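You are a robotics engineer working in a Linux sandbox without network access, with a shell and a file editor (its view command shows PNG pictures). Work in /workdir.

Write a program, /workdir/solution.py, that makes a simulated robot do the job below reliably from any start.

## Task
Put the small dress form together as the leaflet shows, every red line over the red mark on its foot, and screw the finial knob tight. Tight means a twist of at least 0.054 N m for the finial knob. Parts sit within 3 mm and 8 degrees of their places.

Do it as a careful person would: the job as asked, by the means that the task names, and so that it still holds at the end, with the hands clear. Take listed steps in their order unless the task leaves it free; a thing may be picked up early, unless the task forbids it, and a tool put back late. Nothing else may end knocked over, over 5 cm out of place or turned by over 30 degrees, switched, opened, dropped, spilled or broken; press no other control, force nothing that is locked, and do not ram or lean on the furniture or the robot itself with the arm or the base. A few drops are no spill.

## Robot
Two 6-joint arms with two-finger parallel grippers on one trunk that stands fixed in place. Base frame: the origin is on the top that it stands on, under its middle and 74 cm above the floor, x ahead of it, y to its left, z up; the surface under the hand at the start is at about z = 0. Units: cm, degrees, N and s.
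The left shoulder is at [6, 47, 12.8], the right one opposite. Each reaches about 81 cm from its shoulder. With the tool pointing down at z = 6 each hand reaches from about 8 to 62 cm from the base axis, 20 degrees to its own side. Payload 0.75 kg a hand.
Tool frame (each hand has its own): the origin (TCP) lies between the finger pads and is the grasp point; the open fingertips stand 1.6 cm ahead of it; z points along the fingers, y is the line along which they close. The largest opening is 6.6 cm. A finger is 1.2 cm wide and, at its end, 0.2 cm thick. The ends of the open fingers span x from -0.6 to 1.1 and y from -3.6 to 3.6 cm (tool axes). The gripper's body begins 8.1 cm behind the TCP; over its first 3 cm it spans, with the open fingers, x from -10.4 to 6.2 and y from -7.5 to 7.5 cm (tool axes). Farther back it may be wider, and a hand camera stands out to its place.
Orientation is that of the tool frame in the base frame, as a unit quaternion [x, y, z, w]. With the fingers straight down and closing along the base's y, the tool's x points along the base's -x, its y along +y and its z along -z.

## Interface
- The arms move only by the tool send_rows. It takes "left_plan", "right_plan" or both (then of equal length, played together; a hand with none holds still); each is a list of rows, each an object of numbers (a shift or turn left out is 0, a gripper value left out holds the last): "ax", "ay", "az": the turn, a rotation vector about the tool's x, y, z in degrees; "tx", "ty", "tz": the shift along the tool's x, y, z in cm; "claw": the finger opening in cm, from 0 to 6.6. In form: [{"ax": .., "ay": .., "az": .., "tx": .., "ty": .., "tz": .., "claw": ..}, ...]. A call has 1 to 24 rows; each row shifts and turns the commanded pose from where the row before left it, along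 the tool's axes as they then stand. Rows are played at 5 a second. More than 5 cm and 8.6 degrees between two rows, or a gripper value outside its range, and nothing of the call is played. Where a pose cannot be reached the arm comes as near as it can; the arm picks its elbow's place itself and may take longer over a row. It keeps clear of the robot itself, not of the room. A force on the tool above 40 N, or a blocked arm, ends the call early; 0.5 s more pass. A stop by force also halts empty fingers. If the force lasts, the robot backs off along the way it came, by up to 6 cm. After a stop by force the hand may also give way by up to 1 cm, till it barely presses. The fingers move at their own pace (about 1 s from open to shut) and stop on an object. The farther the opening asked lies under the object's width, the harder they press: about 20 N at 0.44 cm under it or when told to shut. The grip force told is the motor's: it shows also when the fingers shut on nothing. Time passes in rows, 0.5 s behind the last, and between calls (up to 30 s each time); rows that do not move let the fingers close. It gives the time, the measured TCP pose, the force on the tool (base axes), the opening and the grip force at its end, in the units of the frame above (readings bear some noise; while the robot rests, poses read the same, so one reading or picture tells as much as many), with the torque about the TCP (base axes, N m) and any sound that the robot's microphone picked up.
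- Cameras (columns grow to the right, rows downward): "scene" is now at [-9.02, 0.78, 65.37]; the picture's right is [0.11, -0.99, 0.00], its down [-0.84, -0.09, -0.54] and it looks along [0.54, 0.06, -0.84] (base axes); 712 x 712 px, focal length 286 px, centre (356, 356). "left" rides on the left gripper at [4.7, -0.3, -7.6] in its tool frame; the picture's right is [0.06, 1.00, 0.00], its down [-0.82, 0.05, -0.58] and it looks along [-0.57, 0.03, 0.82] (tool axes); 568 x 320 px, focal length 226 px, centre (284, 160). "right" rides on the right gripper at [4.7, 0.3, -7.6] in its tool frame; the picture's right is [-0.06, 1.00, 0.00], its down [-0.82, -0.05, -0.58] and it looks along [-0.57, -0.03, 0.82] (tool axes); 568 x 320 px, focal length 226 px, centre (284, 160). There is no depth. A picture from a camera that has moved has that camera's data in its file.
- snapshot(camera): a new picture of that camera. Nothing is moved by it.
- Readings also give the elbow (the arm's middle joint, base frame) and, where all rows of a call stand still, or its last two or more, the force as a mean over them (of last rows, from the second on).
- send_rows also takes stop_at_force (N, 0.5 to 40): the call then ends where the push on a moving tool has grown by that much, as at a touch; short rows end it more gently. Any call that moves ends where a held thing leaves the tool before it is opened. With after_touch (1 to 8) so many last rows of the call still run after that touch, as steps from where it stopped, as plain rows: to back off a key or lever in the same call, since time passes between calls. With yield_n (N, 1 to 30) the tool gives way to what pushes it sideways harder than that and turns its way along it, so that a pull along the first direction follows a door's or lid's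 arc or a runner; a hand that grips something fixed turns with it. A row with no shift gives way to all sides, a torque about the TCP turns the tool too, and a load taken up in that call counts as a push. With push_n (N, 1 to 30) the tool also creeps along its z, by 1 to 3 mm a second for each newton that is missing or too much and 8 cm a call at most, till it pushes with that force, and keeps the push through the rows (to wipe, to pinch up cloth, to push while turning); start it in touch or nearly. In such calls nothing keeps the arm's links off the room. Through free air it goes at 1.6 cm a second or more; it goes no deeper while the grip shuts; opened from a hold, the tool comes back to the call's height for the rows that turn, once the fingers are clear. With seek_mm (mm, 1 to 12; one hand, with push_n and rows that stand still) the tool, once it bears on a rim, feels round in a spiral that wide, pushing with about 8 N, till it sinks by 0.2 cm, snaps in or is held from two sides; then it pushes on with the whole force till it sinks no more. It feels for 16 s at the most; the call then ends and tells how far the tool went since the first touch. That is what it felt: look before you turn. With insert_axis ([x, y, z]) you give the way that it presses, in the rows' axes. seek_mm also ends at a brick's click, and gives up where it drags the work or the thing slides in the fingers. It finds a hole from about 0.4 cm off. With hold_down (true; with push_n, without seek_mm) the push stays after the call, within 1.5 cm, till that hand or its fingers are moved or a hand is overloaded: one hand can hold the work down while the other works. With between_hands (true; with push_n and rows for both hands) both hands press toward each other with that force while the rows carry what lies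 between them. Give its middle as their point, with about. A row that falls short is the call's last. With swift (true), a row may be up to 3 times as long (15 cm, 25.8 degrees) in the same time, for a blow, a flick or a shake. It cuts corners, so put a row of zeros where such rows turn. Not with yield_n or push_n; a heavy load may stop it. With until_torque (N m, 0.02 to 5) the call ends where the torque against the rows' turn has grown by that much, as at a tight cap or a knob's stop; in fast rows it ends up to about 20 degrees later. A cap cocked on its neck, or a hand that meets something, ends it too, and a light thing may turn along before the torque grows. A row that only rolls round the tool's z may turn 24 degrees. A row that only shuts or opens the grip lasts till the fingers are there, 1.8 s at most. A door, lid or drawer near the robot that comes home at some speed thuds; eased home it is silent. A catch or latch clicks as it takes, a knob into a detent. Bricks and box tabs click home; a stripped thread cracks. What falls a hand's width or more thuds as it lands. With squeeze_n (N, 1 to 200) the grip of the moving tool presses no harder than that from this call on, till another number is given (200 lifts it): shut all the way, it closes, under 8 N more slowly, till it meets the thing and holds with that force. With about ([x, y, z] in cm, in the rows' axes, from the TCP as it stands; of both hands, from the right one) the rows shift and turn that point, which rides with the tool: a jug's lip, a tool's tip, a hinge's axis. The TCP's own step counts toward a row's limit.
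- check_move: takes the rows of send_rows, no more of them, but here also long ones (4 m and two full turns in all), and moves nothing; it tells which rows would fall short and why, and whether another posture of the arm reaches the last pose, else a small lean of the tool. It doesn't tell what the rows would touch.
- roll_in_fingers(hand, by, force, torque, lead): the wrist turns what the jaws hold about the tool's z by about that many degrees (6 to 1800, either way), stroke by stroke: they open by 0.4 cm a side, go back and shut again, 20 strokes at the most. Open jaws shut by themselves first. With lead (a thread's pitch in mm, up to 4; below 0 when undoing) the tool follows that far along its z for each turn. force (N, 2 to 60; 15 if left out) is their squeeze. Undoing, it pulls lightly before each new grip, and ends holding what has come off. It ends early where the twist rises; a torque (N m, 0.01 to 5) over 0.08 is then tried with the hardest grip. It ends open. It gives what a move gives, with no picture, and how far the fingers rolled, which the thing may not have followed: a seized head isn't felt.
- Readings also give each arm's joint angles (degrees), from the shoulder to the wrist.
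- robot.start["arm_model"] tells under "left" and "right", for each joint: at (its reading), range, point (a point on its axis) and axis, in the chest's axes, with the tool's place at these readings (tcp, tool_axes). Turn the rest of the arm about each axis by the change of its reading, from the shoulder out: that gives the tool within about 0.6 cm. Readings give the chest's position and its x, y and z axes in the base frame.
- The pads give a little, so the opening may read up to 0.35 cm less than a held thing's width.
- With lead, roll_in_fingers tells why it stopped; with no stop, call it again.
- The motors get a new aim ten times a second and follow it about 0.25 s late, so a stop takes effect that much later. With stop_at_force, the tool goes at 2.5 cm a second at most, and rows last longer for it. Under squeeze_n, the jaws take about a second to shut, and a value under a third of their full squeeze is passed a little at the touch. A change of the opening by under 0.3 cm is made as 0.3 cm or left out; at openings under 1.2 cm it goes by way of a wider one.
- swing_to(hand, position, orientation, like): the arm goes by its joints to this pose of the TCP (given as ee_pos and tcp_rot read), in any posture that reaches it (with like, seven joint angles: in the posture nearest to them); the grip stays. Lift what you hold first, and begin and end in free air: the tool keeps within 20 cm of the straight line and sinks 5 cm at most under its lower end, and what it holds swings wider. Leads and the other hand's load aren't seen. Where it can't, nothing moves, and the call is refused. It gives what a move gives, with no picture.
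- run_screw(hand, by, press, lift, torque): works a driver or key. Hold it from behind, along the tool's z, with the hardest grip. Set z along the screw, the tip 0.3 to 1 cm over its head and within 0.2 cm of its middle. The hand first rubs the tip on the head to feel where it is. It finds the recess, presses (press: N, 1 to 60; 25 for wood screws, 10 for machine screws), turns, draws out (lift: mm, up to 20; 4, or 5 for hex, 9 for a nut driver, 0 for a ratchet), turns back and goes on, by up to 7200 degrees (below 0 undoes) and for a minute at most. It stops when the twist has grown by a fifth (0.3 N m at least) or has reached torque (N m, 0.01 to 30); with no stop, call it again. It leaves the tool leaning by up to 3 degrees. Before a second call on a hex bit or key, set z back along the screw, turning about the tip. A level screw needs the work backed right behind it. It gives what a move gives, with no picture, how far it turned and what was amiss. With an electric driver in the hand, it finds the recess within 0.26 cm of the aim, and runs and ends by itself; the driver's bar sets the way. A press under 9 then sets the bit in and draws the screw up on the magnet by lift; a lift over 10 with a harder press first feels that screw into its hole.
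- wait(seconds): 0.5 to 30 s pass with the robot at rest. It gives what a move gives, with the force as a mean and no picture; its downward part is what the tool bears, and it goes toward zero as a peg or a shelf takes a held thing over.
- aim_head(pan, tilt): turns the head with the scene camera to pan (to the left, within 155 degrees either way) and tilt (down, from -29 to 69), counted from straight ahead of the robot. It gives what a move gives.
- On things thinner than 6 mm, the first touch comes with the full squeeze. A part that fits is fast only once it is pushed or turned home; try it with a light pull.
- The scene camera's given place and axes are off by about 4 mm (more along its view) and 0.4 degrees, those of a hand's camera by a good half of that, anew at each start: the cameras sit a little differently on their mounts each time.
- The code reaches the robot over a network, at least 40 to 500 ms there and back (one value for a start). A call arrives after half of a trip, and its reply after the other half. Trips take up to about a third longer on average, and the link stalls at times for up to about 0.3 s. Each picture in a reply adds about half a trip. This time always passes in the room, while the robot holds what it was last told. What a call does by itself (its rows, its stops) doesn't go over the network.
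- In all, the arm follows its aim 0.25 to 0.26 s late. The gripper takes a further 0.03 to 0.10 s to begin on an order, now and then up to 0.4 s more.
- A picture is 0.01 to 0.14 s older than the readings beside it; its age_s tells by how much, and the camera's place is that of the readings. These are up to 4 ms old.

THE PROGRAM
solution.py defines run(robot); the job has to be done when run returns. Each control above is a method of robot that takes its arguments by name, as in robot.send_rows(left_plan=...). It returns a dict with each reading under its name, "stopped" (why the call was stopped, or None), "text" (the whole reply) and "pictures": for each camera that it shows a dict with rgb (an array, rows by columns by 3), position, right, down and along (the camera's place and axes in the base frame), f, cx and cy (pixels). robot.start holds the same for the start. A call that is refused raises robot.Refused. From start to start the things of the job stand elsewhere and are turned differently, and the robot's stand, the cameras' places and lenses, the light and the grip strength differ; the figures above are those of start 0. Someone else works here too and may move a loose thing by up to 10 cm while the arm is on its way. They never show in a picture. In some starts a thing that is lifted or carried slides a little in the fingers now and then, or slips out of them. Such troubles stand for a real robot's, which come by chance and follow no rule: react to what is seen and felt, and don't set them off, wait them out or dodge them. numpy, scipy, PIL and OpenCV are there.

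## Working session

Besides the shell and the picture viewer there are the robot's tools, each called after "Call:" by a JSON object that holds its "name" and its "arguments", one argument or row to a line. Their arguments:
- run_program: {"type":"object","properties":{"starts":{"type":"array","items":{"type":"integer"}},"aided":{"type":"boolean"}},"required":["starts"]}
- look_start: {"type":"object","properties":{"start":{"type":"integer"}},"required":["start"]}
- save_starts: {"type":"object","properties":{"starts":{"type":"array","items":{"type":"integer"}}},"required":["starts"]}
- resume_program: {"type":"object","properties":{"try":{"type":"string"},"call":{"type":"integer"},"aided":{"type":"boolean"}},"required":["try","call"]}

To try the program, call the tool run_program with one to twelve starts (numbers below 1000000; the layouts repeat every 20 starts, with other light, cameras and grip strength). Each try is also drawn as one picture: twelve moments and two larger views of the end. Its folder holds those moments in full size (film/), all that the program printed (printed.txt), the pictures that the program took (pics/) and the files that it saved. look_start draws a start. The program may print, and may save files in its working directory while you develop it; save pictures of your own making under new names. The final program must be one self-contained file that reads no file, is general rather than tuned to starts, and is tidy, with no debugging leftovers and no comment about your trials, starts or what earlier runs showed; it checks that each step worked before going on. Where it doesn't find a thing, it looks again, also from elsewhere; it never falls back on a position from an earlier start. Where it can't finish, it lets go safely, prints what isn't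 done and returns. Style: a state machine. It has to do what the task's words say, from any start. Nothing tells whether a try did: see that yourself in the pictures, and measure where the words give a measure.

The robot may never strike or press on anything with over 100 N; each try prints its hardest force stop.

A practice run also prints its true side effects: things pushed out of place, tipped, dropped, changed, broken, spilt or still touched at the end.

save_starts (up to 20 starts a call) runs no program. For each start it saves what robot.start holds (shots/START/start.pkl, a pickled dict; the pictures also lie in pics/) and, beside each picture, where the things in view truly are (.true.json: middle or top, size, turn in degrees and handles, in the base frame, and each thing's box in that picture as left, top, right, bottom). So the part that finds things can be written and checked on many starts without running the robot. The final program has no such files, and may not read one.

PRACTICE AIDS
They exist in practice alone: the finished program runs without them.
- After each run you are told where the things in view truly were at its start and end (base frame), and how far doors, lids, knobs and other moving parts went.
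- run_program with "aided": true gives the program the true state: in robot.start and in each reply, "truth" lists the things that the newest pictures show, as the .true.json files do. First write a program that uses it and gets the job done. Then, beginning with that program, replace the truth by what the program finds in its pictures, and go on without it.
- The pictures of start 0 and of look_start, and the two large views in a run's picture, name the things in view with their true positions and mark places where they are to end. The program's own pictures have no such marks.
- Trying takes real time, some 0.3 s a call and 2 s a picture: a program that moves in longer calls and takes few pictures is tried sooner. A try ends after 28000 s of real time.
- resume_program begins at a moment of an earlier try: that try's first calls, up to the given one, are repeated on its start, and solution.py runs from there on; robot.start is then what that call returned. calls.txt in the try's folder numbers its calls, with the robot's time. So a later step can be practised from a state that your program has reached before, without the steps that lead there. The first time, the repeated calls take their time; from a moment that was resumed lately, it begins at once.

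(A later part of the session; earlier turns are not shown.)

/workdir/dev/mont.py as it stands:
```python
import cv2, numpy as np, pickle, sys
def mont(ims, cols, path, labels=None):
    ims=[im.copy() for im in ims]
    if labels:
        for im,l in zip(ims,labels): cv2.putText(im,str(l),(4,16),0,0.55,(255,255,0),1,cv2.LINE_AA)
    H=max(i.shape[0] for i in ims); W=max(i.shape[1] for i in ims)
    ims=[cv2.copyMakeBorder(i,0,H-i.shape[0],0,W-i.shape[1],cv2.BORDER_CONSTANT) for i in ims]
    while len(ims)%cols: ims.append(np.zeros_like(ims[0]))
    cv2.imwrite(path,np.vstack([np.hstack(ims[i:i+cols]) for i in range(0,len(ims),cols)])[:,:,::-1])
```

```bash
cd /workdir; cat src/d_kinematics.py src/e_belief.py src/f_parts.py
```

```text
# ----------------------------------------------------------------------------
# Arm kinematics. Joints: waist, shoulder, elbow, forearm roll, wrist pitch, wrist roll
# ----------------------------------------------------------------------------

SIDES = ("left", "right")
SHOULDERS = {"left": np.array([6.0, 47.0, 12.8]), "right": np.array([6.0, -47.0, 12.8])}
UPPER_ARM, FOREARM, HAND = 30.594, 30.0, 19.97
JOINT_AXES = (2, 1, 1, 2, 1, 2)
LINKS = (0.0, UPPER_ARM, FOREARM, 0.0, 0.0, HAND)
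# Narrower than the joints' ranges: the arm stays bent and the wrist off its singularity.
JOINT_MIN = np.array([-150.0, -45.0, 24.0, -150.0, 12.0, -168.0])
JOINT_MAX = np.array([150.0, 77.0, 155.0, 150.0, 120.0, 168.0])


def turns(axis, degrees):
    """A stack of turns about one axis."""
    c, s = np.cos(np.radians(degrees)), np.sin(np.radians(degrees))
    i, j = (axis + 1) % 3, (axis + 2) % 3
    out = np.zeros(np.shape(degrees) + (4, 4))
    out[..., axis, axis] = out[..., 3, 3] = 1
    out[..., i, i], out[..., i, j], out[..., j, i], out[..., j, j] = c, -s, s, c
    return out


def link_frames(side, joints):
    """The frame at the far end of each link; the last is the tool's. Takes stacks, too."""
    frames, frame = [], shift(*SHOULDERS[side])
    for k, (axis, length) in enumerate(zip(JOINT_AXES, LINKS)):
        frame = frame @ turns(axis, joints[..., k]) @ shift(z=length)
        frames.append(frame)
    return frames


def tool_at(side, joints):
    return link_frames(side, joints)[-1]


def joints_for(side, tool):
    """Joint angles, elbow up, for tool poses. Out of reach the arm is stretched."""
    wrist = tool[..., :3, 3] - HAND * tool[..., :3, 2] - SHOULDERS[side]
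    span = norm(wrist)
    waist = np.degrees(np.arctan2(wrist[..., 1], wrist[..., 0]))
    lean = np.degrees(np.arctan2(norm(wrist[..., :2]), wrist[..., 2]))

    def corner(near, far):
        return np.degrees(np.arccos(np.clip((near ** 2 + span ** 2 - far ** 2) / (2 * near * span), -1, 1)))

    shoulder, forearm = lean - corner(UPPER_ARM, FOREARM), lean + corner(FOREARM, UPPER_ARM)
    rest = turns(1, -forearm) @ turns(2, -waist) @ tool
    return np.stack([waist, shoulder, forearm - shoulder,
                     np.degrees(np.arctan2(rest[..., 1, 2], rest[..., 0, 2])),
                     np.degrees(np.arccos(np.clip(rest[..., 2, 2], -1, 1))),
                     np.degrees(np.arctan2(rest[..., 2, 1], -rest[..., 2, 0]))], -1)


def joint_margin(joints):
    return np.minimum(joints - JOINT_MIN, JOINT_MAX - joints).min(-1)


def jacobian(side, joints):
    """Maps joint steps to the tool's pose step."""
    frames = link_frames(side, joints)
    pivots = [SHOULDERS[side]] + [frame[:3, 3] for frame in frames[:-1]]
    axes = np.array([frame[:3, axis] for frame, axis in zip(frames, JOINT_AXES)])
    return np.r_[np.radians(np.cross(axes, frames[-1][:3, 3] - pivots)).T, axes.T]


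def pointing(azimuth, tilt):
    """A tool that leans from straight down toward azimuth, its camera trailing."""
    return turn(2, azimuth) @ turn(1, 180 - tilt)
# ----------------------------------------------------------------------------
# One Kalman filter over the arms' calibration, the cameras and all things
# ----------------------------------------------------------------------------

JOINT_PLAY = np.array([0.05, 0.07, 0.07, 0.35, 0.15, 0.2])
FIT_FLOOR = spread(0.015, 0.15)


def axes_of(T):
    return np.kron(np.eye(2), T[:3, :3])


class Belief:
    """Named frames, each relative to the base or to a parent frame.

    The frames "left" and "right" are the tools. They follow from the joint readings,
    the arm's stand, the joints' constant errors and their play.
    """

    def __init__(self):
        self.slots, self.values, self.parents, self.joints = {}, {}, {}, {}
        self.covariance = np.zeros((0, 0))
        for side in SIDES:
            self.reset(side + " stand", shift(*SHOULDERS[side]), spread(0.5, 0.7))
            self.reset(side + " errors", np.zeros(6), 2.0 ** 2 * np.eye(6))
            self.reset(side + " play", np.zeros(6), np.diag(JOINT_PLAY ** 2))

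    def reset(self, name, value, covariance, parent=None):
        if name not in self.slots:
            self.slots[name] = slice(len(self.covariance), len(self.covariance) + 6)
            self.covariance = np.pad(self.covariance, (0, 6))
        slot = self.slots[name]
        self.covariance[slot] = self.covariance[:, slot] = 0
        self.covariance[slot, slot] = covariance
        self.values[name], self.parents[name] = value, parent

    def loosen(self, name, covariance):
        self.covariance[self.slots[name], self.slots[name]] += covariance

    def attach(self, name, parent):
        """Lets a frame ride on another parent from now on, where it is."""
        self.values[name], rows = self.relation(name, parent)
        change = np.eye(len(self.covariance))
        change[self.slots[name]] = rows
        self.covariance = change @ self.covariance @ change.T
        self.parents[name] = parent

    def read_joints(self, side, joints):
        """Takes a reading. The farther the arm has gone, the less is known of its play."""
        kept = np.exp(-abs(joints - self.joints.get(side, joints)).sum() / 20)
        slot = self.slots[side + " play"]
        self.covariance[slot] *= kept
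        self.covariance[:, slot] *= kept
        self.covariance[slot, slot] += (1 - kept ** 2) * np.diag(JOINT_PLAY ** 2)
        self.values[side + " play"] *= kept
        self.joints[side] = joints

    def stand(self, side):
        return self.values[side + " stand"] @ shift(*-SHOULDERS[side])

    def errors(self, side):
        return self.values[side + " errors"] + self.values[side + " play"]

    def locate(self, name):
        """A frame's pose in the base frame, and how it changes with the state."""
        rows = np.zeros((6, len(self.covariance)))
        if name is None:
            return np.eye(4), rows
        if name in SIDES:
            stand, joints = self.stand(name), self.joints[name] + self.errors(name)
            place = stand @ tool_at(name, joints)
            rows[:, self.slots[name + " stand"]] = lever(place[:3, 3] - carry(stand, SHOULDERS[name]))
            for part in (" errors", " play"):
                rows[:, self.slots[name + part]] = axes_of(stand) @ jacobian(name, joints)
            return place, rows
        base, base_rows = self.locate(self.parents[name])
        place = base @ self.values[name]
        rows[:, self.slots[name]] = axes_of(base)
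        return place, rows + lever(place[:3, 3] - base[:3, 3]) @ base_rows

    def relation(self, name, reference):
        place, rows = self.locate(name)
        base, base_rows = self.locate(reference)
        rows = rows - lever(place[:3, 3] - base[:3, 3]) @ base_rows
        return inverse(base) @ place, axes_of(base).T @ rows

    def place(self, name, reference=None):
        return self.relation(name, reference)[0]

    def expect(self, name, reference):
        """A frame's pose relative to another, with its covariance."""
        place, rows = self.relation(name, reference)
        return place, rows @ self.covariance @ rows.T

    def absorb(self, name, camera, fit, floor=FIT_FLOOR):
        """Takes in what a camera has measured of a frame."""
        expected, rows = self.relation(name, camera)
        soften = np.linalg.inv(np.eye(6) + fit.information @ floor)
        information = soften @ fit.information
        pull = soften @ (fit.pull + fit.information @ offset(fit.pose, expected))
        shared = self.covariance @ rows.T
        gain = shared @ np.linalg.inv(np.eye(6) + information @ rows @ shared)
        self.covariance -= gain @ information @ shared.T
        self.covariance = (self.covariance + self.covariance.T) / 2
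        step = gain @ pull
        for other, slot in self.slots.items():
            value = self.values[other]
            self.values[other] = nudged(value, step[slot]) if value.ndim == 2 else value + step[slot]
# ----------------------------------------------------------------------------
# The kit, the work board and the gripper
# ----------------------------------------------------------------------------

PEG_HALF, PEG_HEIGHT, CHAMFER, SOCKET_HALF = 0.6, 1.2, 0.15, 0.63
BOARD_SIZE = np.array([80.0, 32.0, 0.9])
FINGERTIP = np.array([0.37, 0.0, 1.6])  # midway between the fingers' end edges
FULL_OPENING = 6.6

# Cuts through the torso: height, half width, depth in front, depth behind, swell of the bust.
TORSO = np.array([
    (0.0, 4.14, 2.53, 2.75, 0.00), (1.3, 4.31, 2.66, 2.93, 0.00), (2.7, 4.21, 2.59, 2.86, 0.00),
    (4.0, 3.97, 2.46, 2.66, 0.00), (5.1, 3.70, 2.37, 2.48, 0.00), (6.3, 3.21, 2.19, 2.13, 0.00),
    (7.4, 2.97, 2.06, 1.96, 0.00), (8.4, 3.13, 2.20, 2.05, 0.00), (9.4, 3.33, 2.46, 2.16, 0.23),
    (10.2, 3.47, 2.65, 2.27, 0.55), (10.9, 3.59, 2.60, 2.34, 0.70), (11.6, 3.67, 2.49, 2.36, 0.52),
    (12.2, 3.94, 2.41, 2.33, 0.25), (12.8, 4.18, 2.21, 2.22, 0.03), (13.3, 4.30, 2.07, 2.12, 0.00),
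    (13.8, 3.97, 1.84, 1.93, 0.00), (14.2, 3.23, 1.63, 1.73, 0.00), (14.6, 2.40, 1.48, 1.52, 0.00),
    (15.0, 1.35, 1.33, 1.33, 0.00)])
TORSO_CUT = PchipInterpolator(TORSO[:, 0], TORSO[:, 1:].T, axis=1)


def section_shape(low, high):
    def surface(angle, z):
        width, front, back, swell = TORSO_CUT(low + z)
        x, y = np.cos(angle), np.sin(angle)
        front = front + swell * np.exp(-((abs(x) - 0.41) / 0.33) ** 2)
        return np.stack(np.broadcast_arrays(width * x, np.where(y < 0, front, back) * y, z), -1)

    height = high - low
    shape = Shape(height + PEG_HEIGHT)
    shape.add_solid(surface(ANGLES, np.linspace(0, height, 25)[:, None]))
    shape.add_peg(PEG_HALF, height, shape.height, CHAMFER)
    shape.add_socket(SOCKET_HALF, 0, -1)
    z = np.linspace(0.2, height - 0.2, 16)
    for degrees in (-90, -120, -60, 0, 60, 120, 180):
        angle = np.radians(degrees)
        points = surface(angle, z)
        normals = unit(np.cross(surface(angle + 0.01, z) - points, surface(angle, z + 0.01) - points))
        shape.add_line(points + 0.02 * normals, normals, RED_LINE if degrees == -90 else DARK_LINE)
    return shape


def foot_shape():
    shape = Shape(2.8)
    dome = np.array([(5.55, 0.97), (3.6, 1.32), (1.8, 1.54), (0.3, 1.6)])
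    shape.add_lathe([(5.5, 0), (5.6, 0.3), dome[0]], dome)
    shape.add_peg(PEG_HALF, 1.6, 2.8, CHAMFER)
    radius = np.linspace(2.2, 5.2, 16)
    shape.add_line(np.c_[0 * radius, -radius, np.interp(radius, *dome[::-1].T) + 0.11], UP, RED_LINE)
    return shape


def column_shape():
    shape = Shape(7.8)
    shape.add_lathe([(1.58, 0), (1.64, 0.6), (1.49, 1.3), (1.0, 2.1), (0.92, 2.9), (0.91, 4.0),
                     (1.07, 4.6), (1.27, 5.25), (1.32, 5.6)])
    shape.add_peg(PEG_HALF, 5.6, 7.8, CHAMFER)
    shape.add_socket(SOCKET_HALF, 0, -1)
    return shape


def cage_shape():
    shape = Shape(4.2)
    shape.add_solid([ring(1, z) * (4.05, 2.57, 1) for z in (3.22, 3.7, 4.18)])
    shape.add_socket(SOCKET_HALF, 4.18, 1)
    shape.add_socket(SOCKET_HALF, 3.22, -1)
    shape.add_line(ring(1, 0.1) * (4.5, 2.92, 1), 0 * UP, DARK_LINE)
    for angle in np.radians(np.arange(0, 360, 36)):
        way = np.array([np.cos(angle), np.sin(angle), 1])
        shape.add_line(between(way * (4.5, 2.92, 0.3), way * (3.92, 2.45, 3.2), 6), 0 * UP, DARK_LINE)
    return shape


def neck_shape():
    shape = Shape(3.2)
    shape.add_lathe([(1.35, 0), (1.25, 2.0)], [(1.25, 2.0), (1.32, 2.2)])
    shape.add_lathe([(0.27, 2.2), (0.27, 3.0), (0.15, 3.2)])
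    return shape


def knob_shape():
    shape = Shape(2.56)
    shape.add_lathe([(1.2, 0), (1.34, 1.08), (1.24, 1.39)], [(1.24, 1.39), (0.56, 1.68)],
                    [(0.56, 1.68), (0.66, 2.05), (0.49, 2.27), (0.05, 2.56)])
    return shape


def board_shape():
    shape = Shape(BOARD_SIZE[2])
    top = shape.height
    for x in range(-39, 37, 5):
        shape.add_line(between((x, -15, top), (x, 15, top), 45), UP, LIGHT_LINE)
    for y in range(-15, 16, 5):
        shape.add_line(between((-39, y, top), (39, y, top), 117), UP, LIGHT_LINE)
    return shape


def finger_corners(opening, sign):
    """Along one finger's outline: outer root, outer tip, both inner tips, inner root."""
    corners = np.array([(1.62, 1.77, -2.1), (0.86, 0.16, 1.6), (0.86, 0.0, 1.6),
                        (-0.12, 0.0, 1.6), (-1.78, 0.47, -3.1)])
    return (corners + (0, opening / 2, 0)) * (1, sign, 1)


def fingers_shape(opening):
    shape = Shape(LAYER)
    for sign in (1, -1):
        corners = finger_corners(opening, sign)
        for k, count in ((0, 16), (2, 6), (3, 16)):
            shape.add_line(between(corners[k], corners[k + 1], count)[::-sign], 0 * UP, OUTLINE)
    return shape


def hand_balls(opening):
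    """Balls (x, y, z, radius) that enclose the gripper, in the tool frame."""
    finger = [(0.37, 0.1, 1.15, 0.48), (0.35, 0.45, 0.2, 0.9), (0.25, 0.9, -1.5, 1.5),
              (0.1, 1.3, -3.5, 2.3), (0.1, 1.6, -6.0, 3.1)]
    balls = [(x, sign * (opening / 2 + y), z, r) for x, y, z, r in finger for sign in (1, -1)]
    balls += [(0, y, -10.0, 3.3) for y in (-5.2, -2.6, 0, 2.6, 5.2)]
    balls += [(4.9, 0, -8.0, 2.0), (-8.0, 0, -11.0, 3.8), (-4.0, 0, -12.5, 2.8),
              (0, 0, -14.5, 3.6), (0, 0, -18.5, 4.0)]
    return np.array(balls)


@dataclass
class Part:
    name: str
    shape: Shape
    seat: float  # height of the next part's underside over this part's
    sink: float  # how far it goes down over the peg or stud below
    symmetry: int  # how many turns about its axis fit alike
    grip_height: float  # where the fingertips take it when it stands
    grip_width: float
    grip_turns: int  # from how many sides


def make_kit():
    def section(name, low, high):
        return Part(name, section_shape(low, high), high - low, PEG_HEIGHT, 1, high - low + 0.25, 1.2, 4)

    parts = [Part("foot", foot_shape(), 1.6, 0.0, 1, 1.85, 1.2, 4),
             Part("column", column_shape(), 2.4, PEG_HEIGHT, 4, 6.2, 1.2, 4),
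             Part("hem cage", cage_shape(), 4.2, 2.2, 2, 3.35, 5.14, 2),
             section("hip", 0.0, 4.0), section("waist", 4.0, 7.4),
             section("bust", 7.4, 11.6), section("shoulder", 11.6, 15.0),
             Part("neck", neck_shape(), 2.2, PEG_HEIGHT, 4, 0.7, 2.6, 12),
             Part("knob", knob_shape(), 0.0, 1.0, 12, 0.5, 2.65, 12)]
    return {part.name: part for part in parts}


KIT = make_kit()
ORDER = list(KIT)
BOARD = board_shape()
```

```bash
cd /workdir; cat src/g_arm.py src/h_rig.py
```

```text
# ----------------------------------------------------------------------------
# Driving one arm
# ----------------------------------------------------------------------------

FRICTION_LAG = np.array([0.17, 0.72, 0.25, 0.08, 0.25, 0.08])  # degrees that a moving joint trails
ROWS_PER_CALL = 24


class Trouble(Exception):
    """A step did not go as it should."""


def tool_reading(reply, side):
    return pose(Rotation.from_quat(reply[side + "_tcp_rot"]).as_matrix(), reply[side + "_ee_pos"])


def row_between(before, after):
    step = inverse(before) @ after
    values = np.r_[step[:3, 3], Rotation.from_matrix(step[:3, :3]).as_rotvec(degrees=True)]
    return dict(zip(("tx", "ty", "tz", "ax", "ay", "az"), map(float, values)))


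class Arm:
    """Moves an arm through joint angles as they are read, leading each joint by its lag.

    The lag is a sag plus friction against the last motion; both are learnt from the readings.
    """

    def __init__(self, rig, side):
        self.rig, self.side = rig, side
        self.opening = FULL_OPENING
        self.held = None
        self.command = None
        self.lag = np.c_[np.zeros(6), FRICTION_LAG]
        self.lag_doubt = np.array([np.diag([0.3, 0.3 * friction]) ** 2 for friction in FRICTION_LAG])

    @property
    def joints(self):
        return self.rig.belief.joints[self.side]

    @property
    def tool(self):
        return self.rig.belief.place(self.side)

    def joints_to(self, tool):
        """The readings at which the tool truly is at these poses."""
        belief = self.rig.belief
        return joints_for(self.side, inverse(belief.stand(self.side)) @ tool) - belief.errors(self.side)

    def frames(self, joints):
        belief = self.rig.belief
        stand = belief.stand(self.side)
        return [stand @ frame for frame in link_frames(self.side, joints + belief.errors(self.side))]

    def balls(self, joints, opening=None, load=None):
        """Middles and radii of balls round the arm, the hand and a load (points in the tool frame)."""
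        frames = self.frames(joints)
        hand = hand_balls(self.opening if opening is None else opening)
        if load is None and self.held:
            load = carry(self.rig.belief.values[self.held], KIT[self.held].shape.skin)
        if load is not None:
            hand = np.r_[hand, np.c_[load, np.full(len(load), 0.05)]]
        tool, elbow, wrist = frames[-1], frames[1][..., None, :3, 3], frames[2][..., None, :3, 3]
        middles = hand[:, :3] @ np.swapaxes(tool[..., :3, :3], -1, -2) + tool[..., None, :3, 3]
        t = np.linspace(0, 1, 7)[:, None]
        limbs = [elbow + t * (wrist - elbow), elbow + t[1:4] * (SHOULDERS[self.side] - elbow)]
        return np.concatenate([*limbs, middles], -2), np.r_[[4.2] * 10, hand[:, 3]]

    def take_command(self):
        """Has the robot take a known command, from which later rows are counted."""
        tool = tool_at(self.side, self.joints)
        self.rig.call("swing_to", hand=self.side, position=tool[:3, 3].tolist(),
                      orientation=Rotation.from_matrix(tool[:3, :3]).as_quat().tolist())
        self.command = joints_for(self.side, tool)

    def send(self, rows, **options):
        reply = self.rig.call("send_rows", **{self.side + "_plan": rows}, **options)
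        if reply["stopped"]:
            self.command = self.joints
            raise Trouble(f"the {self.side} arm was stopped: {reply['stopped']}")

    def drive(self, path, learn=True):
        """Plays a row for each of these joint angles."""
        before, way = self.joints, np.zeros(6)
        last, commands = before, []
        for joints in path:
            way = np.where(abs(joints - last) > 0.03, np.sign(joints - last), way)
            last = np.where(abs(joints - last) > 0.03, joints, last)
            commands.append(joints + self.lag[:, 0] + way * self.lag[:, 1])
        poses = [tool_at(self.side, self.command)]
        for command in commands:
            step = offset(tool_at(self.side, command), poses[-1])
            parts = int(max(norm(step[:3]) / 4.8, norm(step[3:]) / 8.4)) + 1
            poses += [nudged(poses[-1], step * k / parts) for k in range(1, parts + 1)]
        rows = list(map(row_between, poses, poses[1:]))
        for k in range(0, len(rows), ROWS_PER_CALL):
            self.send(rows[k:k + ROWS_PER_CALL])
        self.command = commands[-1]
        if learn:
            self.learn_lag(way, abs(path[-1] - before).sum())

    def learn_lag(self, way, travel):
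        self.lag_doubt[:, 0, 0] += (0.03 + 0.005 * min(travel, 60)) ** 2
        for k in np.flatnonzero(way):
            row = np.array([1, way[k]])
            shared = self.lag_doubt[k] @ row
            gain = shared / (row @ shared + 0.08 ** 2)
            self.lag[k] += gain * np.clip(self.command[k] - self.joints[k] - row @ self.lag[k], -1, 1)
            self.lag_doubt[k] -= np.outer(gain, shared)

    def paced(self, path, speed):
        """Rows along a dense path that gather speed (cm a row) and ease off again."""
        tips = tool_at(self.side, path)[:, :3, 3]
        turned = abs(np.diff(path, axis=0))
        along = np.r_[0, np.cumsum(np.maximum(norm(np.diff(tips, axis=0)), 0.5 * norm(turned)))]
        ends = [0.0]
        while 2 * ends[-1] < along[-1] or len(ends) == 1:
            ends.append(ends[-1] + min(speed, 0.25 * 2 ** (len(ends) - 1)))
        ends = np.array(ends)
        stations = np.r_[ends[1:], 2 * ends[-1] - ends[-2::-1]] * along[-1] / (2 * ends[-1])
        return np.transpose([np.interp(stations, along, column) for column in path.T])

    def line_to(self, tool, count=12):
        start = self.tool
        step = offset(tool, start)
        return self.joints_to(np.array([nudged(start, step * t) for t in np.linspace(0, 1, count)]))

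    def straight(self, tool, speed=1.5, learn=True):
        path = self.line_to(tool)
        if joint_margin(path[-1]) < -6 or abs(np.diff(path, axis=0)).max() > 20:
            raise Trouble(f"the {self.side} arm cannot go straight there")
        self.drive(self.paced(path, speed), learn)

    def miss(self, tool, point):
        """How far a point of the tool is from where it would be at this pose, and the angles."""
        now = self.tool
        return np.r_[carry(now, point) - carry(tool, point), offset(now, tool)[3:]]

    def settle(self, tool, point=FINGERTIP, within=(0.06, 0.1, 0.7), tries=6):
        """Corrects until the point is within so much sideways, in height and in angle."""
        for _ in range(tries):
            miss = self.miss(tool, point)
            if (np.array([norm(miss[:2]), abs(miss[2]), norm(miss[3:])]) < within).all():
                return True
            self.drive([self.joints_to(tool)])
        return False

    def travel(self, goal, speed=3.5):
        """Goes round whatever is in the way to these joint angles."""
        stops = self.rig.route(self, goal)
        path = np.concatenate([np.linspace(a, b, 30) for a, b in zip(stops, stops[1:])])
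        self.drive(self.paced(path, speed))

    def claw(self, opening, **options):
        self.send([{"claw": float(opening)}, {}], **options)
# ----------------------------------------------------------------------------
# The robot in its room: readings, looks, free space
# ----------------------------------------------------------------------------

TRAVEL_MARGIN = 1.5
STANDING = spread((0.15, 0.15, 0.03), (0.3, 0.3, 3))


class Rig:
    def __init__(self, robot):
        self.robot, self.belief = robot, Belief()
        self.arms = {side: Arm(self, side) for side in SIDES}
        self.found = set()  # the parts whose places are known
        self.rng = np.random.default_rng(0)
        self.read(robot.start)
        pictures = robot.start["pictures"]
        self.gains = {name: colour_gains(picture["rgb"]) for name, picture in pictures.items()}
        self.mounts = {}
        for side in SIDES:
            told = View(pictures[side], self.gains[side]).told
            self.mounts[side] = inverse(tool_reading(robot.start, side)) @ told
            self.belief.reset(side + " camera", self.mounts[side], spread(0.25, 0.25), side)

    def other(self, arm):
        return self.arms[SIDES[arm.side == SIDES[0]]]

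    def read(self, reply):
        for side, arm in self.arms.items():
            self.belief.read_joints(side, joints_for(side, tool_reading(reply, side)))
            arm.opening = reply[side + "_width"]

    def call(self, control, **arguments):
        try:
            reply = getattr(self.robot, control)(**arguments)
        except self.robot.Refused as refusal:
            raise Trouble(f"{control} was refused: {refusal}") from refusal
        if "left_ee_pos" in reply:
            self.read(reply)
        return reply

    # Looking

    def snapshot(self, camera):
        view = View(self.call("snapshot", camera=camera)["pictures"][camera], self.gains[camera])
        view.camera = camera + " camera"
        if camera in SIDES:
            self.belief.read_joints(camera, joints_for(camera, view.told @ inverse(self.mounts[camera])))
        return view

    def cover_hands(self, view):
        height, width = view.covered.shape
        for side, arm in self.arms.items():
            tool = self.belief.place(side, view.camera)
            for sign in (1, -1):
                corners = finger_corners(arm.opening, sign)
                if view.camera == side + " camera":
                    spots = view.project(carry(tool, corners))
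                    root = spots[3] + (spots[4] - spots[3]) * (height - spots[3, 1]) / (spots[4, 1] - spots[3, 1])
                    edge = width * (sign > 0)
                    view.cover(np.r_[spots[1:4], [root, (edge, height), (edge, 0.39 * height)]])
                    continue
                knuckle = itertools.product((-2.7, 2.9), sign * (arm.opening / 2 + np.array([0.6, 3.0])), (-5.5, -9))
                points = carry(tool, np.r_[corners, corners[3:] + (0, sign * 0.2, 0), list(knuckle)])
                if (points[:, 2] > 1).all():
                    view.cover(view.project(points))

    def look(self, camera):
        """A picture, with the camera's pose set right by the board's grid."""
        view = self.snapshot(camera)
        self.cover_hands(view)
        fit = view.fit(BOARD, *self.belief.expect("board", view.camera), self.bodies(view))
        if fit and fit.support.sum() > 30 and fit.share() > 0.3:
            self.belief.absorb("board", view.camera, fit, spread(0.01, 0.03))
        return view

    def bodies(self, view, but=None):
        return [(KIT[name].shape, self.belief.place(name, view.camera))
                for name in ORDER if name in self.found and name != but]

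    def match(self, view, name):
        return view.fit(KIT[name].shape, *self.belief.expect(name, view.camera), self.bodies(view, name))

    def measure(self, view, name, least=0.5):
        """Updates a part's pose from a picture; tells whether it was seen where expected."""
        fit = self.match(view, name)
        if fit is None or fit.share() < least:
            return False
        self.belief.absorb(name, view.camera, fit)
        return True

    def measure_fingers(self, side):
        view = self.snapshot(side)
        shape = fingers_shape(self.arms[side].opening)
        fit = view.fit(shape, *self.belief.expect(side, view.camera))
        if fit is None or fit.share() < 0.6:
            return False
        self.belief.absorb(side, view.camera, fit, spread(0.03, 0.5))
        return True

    # Free space

    def room_distance(self, points):
        """How far points are from the table, board, leaflet, camera mast and walls."""
        on_board = carry(inverse(self.belief.place("board")), points)
        beyond = abs(on_board - UP * BOARD_SIZE / 2) - BOARD_SIZE / 2
        board = norm(np.maximum(beyond, 0)) + np.minimum(beyond[..., 2], 0)
        x, y, z = np.moveaxis(carry(inverse(self.belief.place("leaflet")), points), -1, 0)
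        leaflet = np.maximum.reduce([abs(x) - 21, z - 27, 0.45 * z - 0.89 * y])
        mast = norm(points[..., :2]) - np.where(points[..., 2] < 12, 6.5, 4)
        walls = np.minimum(62 - abs(points[..., 1]), points[..., 0] + 12)
        return np.minimum.reduce([points[..., 2], board, leaflet, mast, walls])

    def clearance(self, arm, joints, opening=None, load=None, ignore=(), other_joints=None):
        """The least gap between the arm at each of these joint angles and all else."""
        middles, radii = arm.balls(joints, opening, load)
        gaps = self.room_distance(middles)
        other = self.other(arm)
        for name in self.found - {arm.held, other.held, *ignore}:
            local = carry(inverse(self.belief.place(name)), middles)
            near = norm(local) < 16
            gaps[near] = np.minimum(gaps[near], KIT[name].shape.distance(local[near]))
        for shoulder in SHOULDERS.values():
            base = np.maximum(norm(middles[..., 10:, :2] - shoulder[:2]) - 10, middles[..., 10:, 2] - 17)
            gaps[..., 10:] = np.minimum(gaps[..., 10:], base)
        theirs, their_radii = other.balls(other.joints if other_joints is None else other_joints)
        apart = cdist(middles.reshape(-1, 3), theirs) - their_radii - 1
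        return (np.minimum(gaps, apart.min(1).reshape(gaps.shape)) - radii).min(-1)

    def route(self, arm, goal):
        """Joint angles to stop at on a free way from the arm's place to goal."""
        ends = np.array([arm.joints, goal])
        end_tools = arm.frames(ends)[-1]
        end_gaps = self.clearance(arm, ends)

        def free(joints):
            away = cdist(arm.frames(joints)[-1][:, :3, 3], end_tools[:, :3, 3])
            needed = np.minimum((end_gaps - 0.15 + 0.2 * away).min(1), TRAVEL_MARGIN)
            return self.clearance(arm, joints) > needed

        def passable(a, b):
            return free(np.linspace(a, b, 3 + int(abs(b - a).max() / 1.5))).all()

        if passable(*ends):
            return ends
        count = 300
        tools = arm.frames(ends[0] + np.clip(self.rng.uniform(-0.4, 1.4, (count, 1)), 0, 1) * (goal - ends[0]))[-1]
        tools[:, :3, 3] += self.rng.normal((0, 0, 1), 1, (count, 3)) * self.rng.uniform(2, 12, (count, 1))
        stops = arm.joints_to(tools)
        stops = stops[joint_margin(stops) > 0]
        stops = np.r_[ends, stops[free(stops)][:80]]
        lengths = cdist(stops, stops) + 8
        lengths[0, 1] = 0
        passed = set()
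        for _ in range(250):
            before = dijkstra(lengths, indices=0, return_predecessors=True)[1]
            if before[1] < 0:
                break
            way = [1]
            while way[0]:
                way.insert(0, before[way[0]])
            for leg in zip(way, way[1:]):
                if leg not in passed and not passable(*stops[list(leg)]):
                    lengths[leg] = lengths[leg[::-1]] = 0
                    break
                passed.add(leg)
            else:
                return stops[way]
        raise Trouble(f"no free way for the {arm.side} arm")

    def viewpoint(self, arm, target, slopes, distances, cost=None, other_joints=None):
        """Joint angles from which the arm's camera has a free view of target, or None.

        slopes are the degrees by which it may look down; cost rates the azimuths it looks along.
        """
        mount = self.belief.values[arm.side + " camera"]
        options = np.array(list(itertools.product(np.arange(0, 360, 15.0), slopes, distances)))
        tools = []
        for azimuth, slope, distance in options:
            sight = (turn(2, azimuth) @ turn(1, slope))[:3, 0]
            tool = pointing(azimuth, 62 - slope)
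            tools.append(shift(*(target - distance * sight - carry(tool, mount[:3, 3]))) @ tool)
        tools = np.array(tools)
        joints = arm.joints_to(tools)
        costs = abs(joints - arm.joints).max(1) / 100 + abs(joints[:, 3]) / 200
        costs += abs(options[:, 1] - slopes[0]) / 20 + abs(options[:, 2] - distances[0]) / 6
        if cost:
            costs += cost(options[:, 0])
        other = self.other(arm)
        middles, radii = other.balls(other.joints if other_joints is None else other_joints)
        middles, radii = middles[radii > 1.6], radii[radii > 1.6]
        for k in np.argsort(costs):
            if joint_margin(joints[k]) < 2:
                continue
            sight = between(carry(tools[k], mount[:3, 3]), target, 8)
            if (cdist(sight, middles) < radii + 0.5).any():
                continue
            if self.clearance(arm, joints[k], FULL_OPENING, other_joints=other_joints) > TRAVEL_MARGIN:
                return joints[k]
        return None
```

```bash
cd /workdir; cat dev/trace.py dev/x1.py dev/load.py dev/ov.py dev/servolog.py
```

```text
# ---- development tracing (not part of the final program) ----
import pickle as _pickle, time as _time, os as _os
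np.set_printoptions(precision=2, suppress=True, linewidth=200)
_COL=[(0,255,0),(255,255,0),(0,255,255),(255,0,255),(255,255,255)]
def _short(n): return {'dress form foot':'foot','turned column':'column','finial knob':'knob','dress form work board':'board','dress form leaflet':'leaflet','hem cage':'hem cage'}.get(n,n.split()[0])
class _T: n=0; log=[]; truth={}; clock=0; last=None
_call0=Rig.call
def _call(self,control,**kw):
    _T.n+=1
    r=_call0(self,control,**kw)
    _T.last=r
    if 'clock' in r: _T.clock=r['clock']
    for t in r.get('truth',[]) or []: _T.truth[_short(t['name'])]=t
    _T.log.append((control,kw,{k:v for k,v in r.items() if k!='pictures'}))
    txt=r.get('text','')
    if r.get('stopped') or control in('roll_in_fingers',) or 'sound' in r or 'short' in txt: print(f'  [{_T.n}] {control} ->',r.get('stopped'),'|',' '.join(l for l in txt.split('\n') if not l.startswith(('left_','right_','chest','head','clock')))[:500])
    return r
Rig.call=_call
def say(*a): print(f'[{_T.n} {_T.clock:.0f}s]',*a,flush=True)
_snap0=Rig.snapshot
def _snap(self,camera):
    v=_snap0(self,camera); v.n=_T.n; v.drawn=[]; return v
Rig.snapshot=_snap
def _overlay(view,name,fit):
    _os.makedirs('ov',exist_ok=True)
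    view.drawn.append(fit); H,W=view.rgb.shape[:2]
    uv=np.vstack([view.project(f.marks.points) for f in view.drawn]); c=(uv.min(0)+uv.max(0))/2; r=max((uv.max(0)-uv.min(0)).max()/2+12,45)
    z=440/(2*r); M=np.array([[z,0,220-z*c[0]],[0,z,220-z*c[1]]])
    im=cv2.warpAffine((255*np.clip(view.rgb/230,0,1)**.7).astype(np.uint8),M,(440,440),flags=cv2.INTER_CUBIC)
    for f in view.drawn:
        for p,k,s in zip(view.project(f.marks.points)*z+M[:,2],f.marks.kinds,f.support):
            cv2.circle(im,(int(round(p[0])),int(round(p[1]))),1,_COL[k] if s>.3 else (255,0,0),-1)
    if not view.camera.startswith('scene'): im=np.ascontiguousarray(im[::-1,::-1])
    cv2.putText(im,f'{view.n} {view.camera[0]} {name} {fit.share():.2f}',(4,16),0,.55,(255,255,0),1,cv2.LINE_AA)
    cv2.imwrite(f'ov/{view.n:04d}.jpg',im[:,:,::-1])
_match0=Rig.match
def _match(self,view,name):
    before=self.belief.place(name,view.camera); fit=_match0(self,view,name)
    if fit is None: print(f'  [{view.n}] {view.camera[0]} {name} not in view'); return fit
    cam=self.belief.place(view.camera)
    print(f'  [{view.n}] {view.camera[0]} {name} n={len(fit.support)} share={fit.share():.2f} moved={offset(cam@fit.pose,cam@before)}')
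    _overlay(view,name,fit); return fit
Rig.match=_match
_drive0=Arm.drive
def _drive(self,path,learn=True):
    _drive0(self,path,learn)
    if TRACE_MOVES: print(f'  [{_T.n}] {self.side[0]} drive {len(path)} dq={self.joints-path[-1]} miss={offset(tool_at(self.side,self.joints),tool_at(self.side,path[-1]))[:3]} F={_T.last[self.side+"_contact_force"]}')
Arm.drive=_drive
TRACE_MOVES=False
def true_pose(t):
    return shift(t['centre'][0],t['centre'][1],t['foot_top_z'][0])@turn(2,t['yaw'])
def dump_log(robot): _pickle.dump(_T.log,open('log.pkl','wb'))
TRACE_MOVES=True
def grips(part):
    for k in range(part.grip_turns):
        for tilt in (0,15,30,42):
            h=part.grip_height+0.5*np.sin(np.radians(tilt))
            yield tilt,shift(z=h)@pointing(360*k/part.grip_turns,tilt)@shift(*-FINGERTIP)
def plan(rig,name,targets,sides=SIDES):
    part=KIT[name]; place=rig.belief.place(name); best=[]
    for side in sides:
        arm=rig.arms[side]
        for tilt,G in grips(part):
            pick=np.array([place@G,place@G@shift(z=-4),shift(z=5)@place@G]); qp=arm.joints_to(pick)
            if joint_margin(qp).min()<2: continue
            for target in targets:
                put=np.array([target@G,shift(z=part.sink+2.5)@target@G,target@G@shift(z=-4)]); qq=arm.joints_to(put)
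                m=min(joint_margin(qq).min(),joint_margin(qp).min())
                if m<2: continue
                best.append((tilt/30+4/m+abs(qp[0]-qq[0]).max()/300,side,G,target,qp,qq))
    for c,side,G,target,qp,qq in sorted(best,key=lambda b:b[0]):
        arm=rig.arms[side]; w=min(part.grip_width+1.6,6.6)
        c1=rig.clearance(arm,qp,w,ignore=[name]).min()
        if c1>0.05: say('plan',name,side,'tilt',round(180-tilt_of(G)),'cost',round(c,2),'clear',round(c1,2),qp[0],qq[0]); return arm,G,target
PARK={'left':np.array([-20.,5,85,0,80,0]),'right':np.array([20.,5,85,0,80,0])}
def pick(rig,arm,name,G):
    B=rig.belief; part=KIT[name]
    arm.claw(6.6)
    arm.travel(arm.joints_to(B.place(name)@G@shift(z=-4)))
    v=rig.look(arm.side); rig.measure(v,name)
    arm.claw(min(part.grip_width+1.6,6.6))
    T=B.place(name)@G
    arm.straight(T@shift(z=-1.2)); arm.settle(T@shift(z=-1.2),within=(.15,.3,1.5))
    arm.straight(T); say('settled',arm.settle(T,within=(.1,.1,1.0)),arm.miss(T,FINGERTIP))
    v=rig.look(arm.side); rig.measure(v,name)
    arm.claw(0); say('gripped',arm.opening,_T.last[arm.side+'_finger_force'])
    B.attach(name,arm.side); B.loosen(name,spread(.15,3)); arm.held=name
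    arm.straight(shift(z=4)@arm.tool)
    v=rig.look(arm.side); rig.measure(v,name)
    say('in hand',offset(B.place(name,arm.side),inverse(G)),arm.opening)
def observe(rig,arm,names,target,theirs):
    eye=rig.other(arm)
    q=rig.viewpoint(eye,target,(12,22,32),(17,20),other_joints=theirs)
    say('viewpoint',q); eye.travel(q); return eye
def insert(rig,arm,name,parent,variant):
    B=rig.belief; part=KIT[name]; seat=KIT[parent].seat
    def goal(h): return B.place(parent)@shift(z=seat+h)@variant@inverse(B.values[name])
    def rel(): return offset(inverse(shift(z=seat))@B.place(name,parent),variant)
    def point(): return carry(B.values[name],(0,0,3.2 if name=='hem cage' else 0))
    top=(B.place(parent)@shift(z=KIT[parent].shape.height if parent!='hem cage' else 5.4))[:3,3]
    eye=observe(rig,arm,[name,parent],top,arm.joints_to(goal(part.sink+.6)))
    v=rig.look(eye.side); B.loosen('foot',STANDING); rig.measure(v,parent)
    arm.travel(arm.joints_to(goal(part.sink+(4.5 if name=='hem cage' else 2))),2.5)
    arm.straight(goal(part.sink+.7))
    for k in range(3):
        B.loosen(name,spread(.03,.7))
        for cam in ((eye.side,arm.side) if k==0 else (eye.side,)):
            v=rig.look(cam); rig.measure(v,name)
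            if cam==eye.side:
                rig.measure(v,parent)
                if parent=='hem cage': rig.measure(v,'column')
        say('hover',rel(),np.sqrt(np.diag(B.expect(name,parent)[1])))
        if k and norm(arm.miss(goal(rel()[2]),point())[:2])<.07: break
        arm.settle(goal(part.sink+.35),point(),within=(.05,.2,.7))
    for h in (part.sink-.1,part.sink-.45,part.sink/2-.2,.1):
        arm.drive([arm.joints_to(goal(h))],learn=False); say('down',h,rel())
    B.loosen(name,spread(.1,1.5)); B.loosen('foot',STANDING)
    v=rig.look(eye.side); rig.measure(v,name); rig.measure(v,parent); say('in',rel())
    arm.claw(min(part.grip_width+1.6,6.6)); arm.held=None
    B.attach(name,parent); B.loosen(name,spread((.05,.05,.3),1.5)); B.loosen('foot',STANDING)
    arm.straight(arm.tool@shift(z=-4))
    v=rig.look(eye.side); rig.measure(v,name); rig.measure(v,parent); say('released',rel(),[_T.truth.get(n) for n in (name,)])
def setup(robot):
    rig=Rig(robot); B=rig.belief
    for t in robot.start['truth']:
        n=_short(t['name'])
        if n=='leaflet': B.reset(n,shift(t['centre'][0]-9.65,t['centre'][1])@turn(2,t['yaw'])@turn(2,0)@np.diag([1,1,1,1]),spread(1,1))
        else: B.reset(n,true_pose(t),spread((.3,.3,.01),(.05,.05,2)) if n=='board' else spread((.4,.4,.03),(.3,.3,3)))
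        if n in KIT: rig.found.add(n)
    return rig
def run(robot):
    rig=setup(robot); B=rig.belief
    try:
        for side,arm in rig.arms.items():
            arm.take_command(); say('fingers',rig.measure_fingers(side),B.values[side+' camera'][:3,3]); rig.look(side)
        for side,arm in rig.arms.items(): arm.travel(PARK[side]); rig.look(side)
        spot=shift(30,-3,.9)
        arm,G,target=plan(rig,'foot',[spot@turn(2,a) for a in (0,20,-20)])
        pick(rig,arm,'foot',G)
        goal=lambda h: shift(z=h)@target@inverse(B.values['foot'])
        arm.travel(arm.joints_to(goal(2.5)),2); arm.settle(goal(1),within=(.2,.2,1)); arm.straight(goal(0),learn=False)
        arm.claw(3); arm.held=None; B.attach('foot',None); B.reset('foot',target,spread((.3,.3,.02),(.2,.2,3)))
        arm.straight(arm.tool@shift(z=-4)); arm.claw(6.6); v=rig.look(arm.side); rig.measure(v,'foot'); say('foot',B.place('foot')[:3,3],_T.truth['foot'])
        for parent,name in zip(ORDER,ORDER[1:5]):
            for side,a in rig.arms.items(): a.travel(PARK[side])
            part=KIT[name]; base=B.place(parent)@shift(z=KIT[parent].seat)
            arm,G,target=plan(rig,name,[base@turn(2,360*j/part.symmetry) for j in range(part.symmetry)])
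            variant=inverse(base)@target
            B.values[name]=B.values[name]@inverse(variant); G=variant@G
            pick(rig,arm,name,G)
            insert(rig,arm,name,parent,np.eye(4))
    except Exception:
        import traceback; traceback.print_exc(file=__import__('sys').stdout)
    dump_log(robot)
import glob, json, pickle, os, sys, time
for _f in sorted(glob.glob('/workdir/src/[a-y]_*.py')): exec(compile(open(_f).read(), _f, 'exec'))
sys.path.insert(0,'/workdir/dev')
from mont import mont
np.set_printoptions(precision=2, suppress=True, linewidth=200)
def loadpic(path):
    p=json.load(open(path[:-4]+'.json')); p['rgb']=cv2.imread(path)[:,:,::-1].copy(); return p
COL=[(0,255,0),(255,255,0),(0,255,255),(255,0,255),(255,255,255)]
def draw(view,marksets,box=None,z=3,flip=True,sup=None):
    H,W=view.rgb.shape[:2]
    if box is None:
        uv=np.vstack([view.project(m.points) for m in marksets]); lo=uv.min(0)-12; hi=uv.max(0)+12
        box=(int(max(lo[0],0)),int(max(lo[1],0)),int(min(hi[0],W)),int(min(hi[1],H)))
    if z>20: z=z/max(box[2]-box[0],box[3]-box[1])
    im=(255*np.clip(view.rgb[box[1]:box[3],box[0]:box[2]]/255.,0,1)**0.7).astype(np.uint8)
    im=cv2.resize(im,None,fx=z,fy=z,interpolation=cv2.INTER_CUBIC)
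    for j,m in enumerate(marksets):
        for i,(p,k) in enumerate(zip((view.project(m.points)-box[:2]+.5)*z-.5,m.kinds)):
            c=COL[k] if sup is None or sup[j][i]>0.3 else (255,0,0)
            cv2.circle(im,(int(round(p[0])),int(round(p[1]))),1,c,-1)
    return np.ascontiguousarray(im[::-1,::-1]) if flip else im
def short(n): return {'dress form foot':'foot','turned column':'column','hem cage':'cage','finial knob':'knob','dress form work board':'board','dress form leaflet':'leaflet'}.get(n,n.split()[0])
def truth_of(start):
    tr={}
    for f in sorted(glob.glob(f'/workdir/shots/{start}/pics/*.true.json')):
        j=json.load(open(f))
        for t in (j if isinstance(j,list) else j['things']): tr[short(t['name'])]=t
    return tr
import sys,glob,cv2,numpy as np
sys.path.insert(0,'/workdir/dev'); from mont import mont
run=glob.glob(f'/workdir/runs/{sys.argv[1]}*')[0]; lo=int(sys.argv[2]); hi=int(sys.argv[3]); cols=int(sys.argv[4]) if len(sys.argv)>4 else 4
fs=[f for f in sorted(glob.glob(run+'/ov/*.jpg')) if lo<=int(f[-8:-4])<=hi]
sz=min(440,1400//cols)
mont([cv2.resize(cv2.imread(f)[:,:,::-1],(sz,sz),interpolation=cv2.INTER_AREA) for f in fs],cols,'/workdir/pics/ov.png'); print(len(fs))
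exec(open('/workdir/dev/load.py').read())
def servolog(run):
    log=pickle.load(open(glob.glob(f'/workdir/runs/{run}*')[0]+'/log.pkl','rb')); cmd={}; out=[]; prev={}
    for i,(c,kw,r) in enumerate(log):
        if c=='swing_to': cmd[kw['hand']]=pose(Rotation.from_quat(kw['orientation']).as_matrix(),kw['position'])
        for h in SIDES:
            if c=='send_rows' and h+'_plan' in kw:
                for w in kw[h+'_plan']:
                    cmd[h]=cmd[h]@pose(Rotation.from_rotvec([w.get(k,0) for k in('ax','ay','az')],degrees=True).as_matrix(),[w.get(k,0) for k in('tx','ty','tz')])
                q=joints_for(h,tool_reading(r,h)); j=np.array(r[h+'_joint angles']); s=-1 if h=='left' else 1
                out.append((i+1,h,len(kw[h+'_plan']),joints_for(h,cmd[h]),q,np.array([s*j[0],j[1]+11.31,j[3]-11.31,s*j[4],j[5],s*j[6]]),r))
    return out
if __name__=='__main__':
    prev={}
    for i,h,n,c,q,j,r in servolog(sys.argv[1]):
        if h in prev and int(sys.argv[2])<=i<=int(sys.argv[3]): print(i,h[0],n,'dcmd',c-prev[h][0],'dq',q-prev[h][1],'lag',c-q,'ikerr',q-j)
        prev[h]=(c,q)
```

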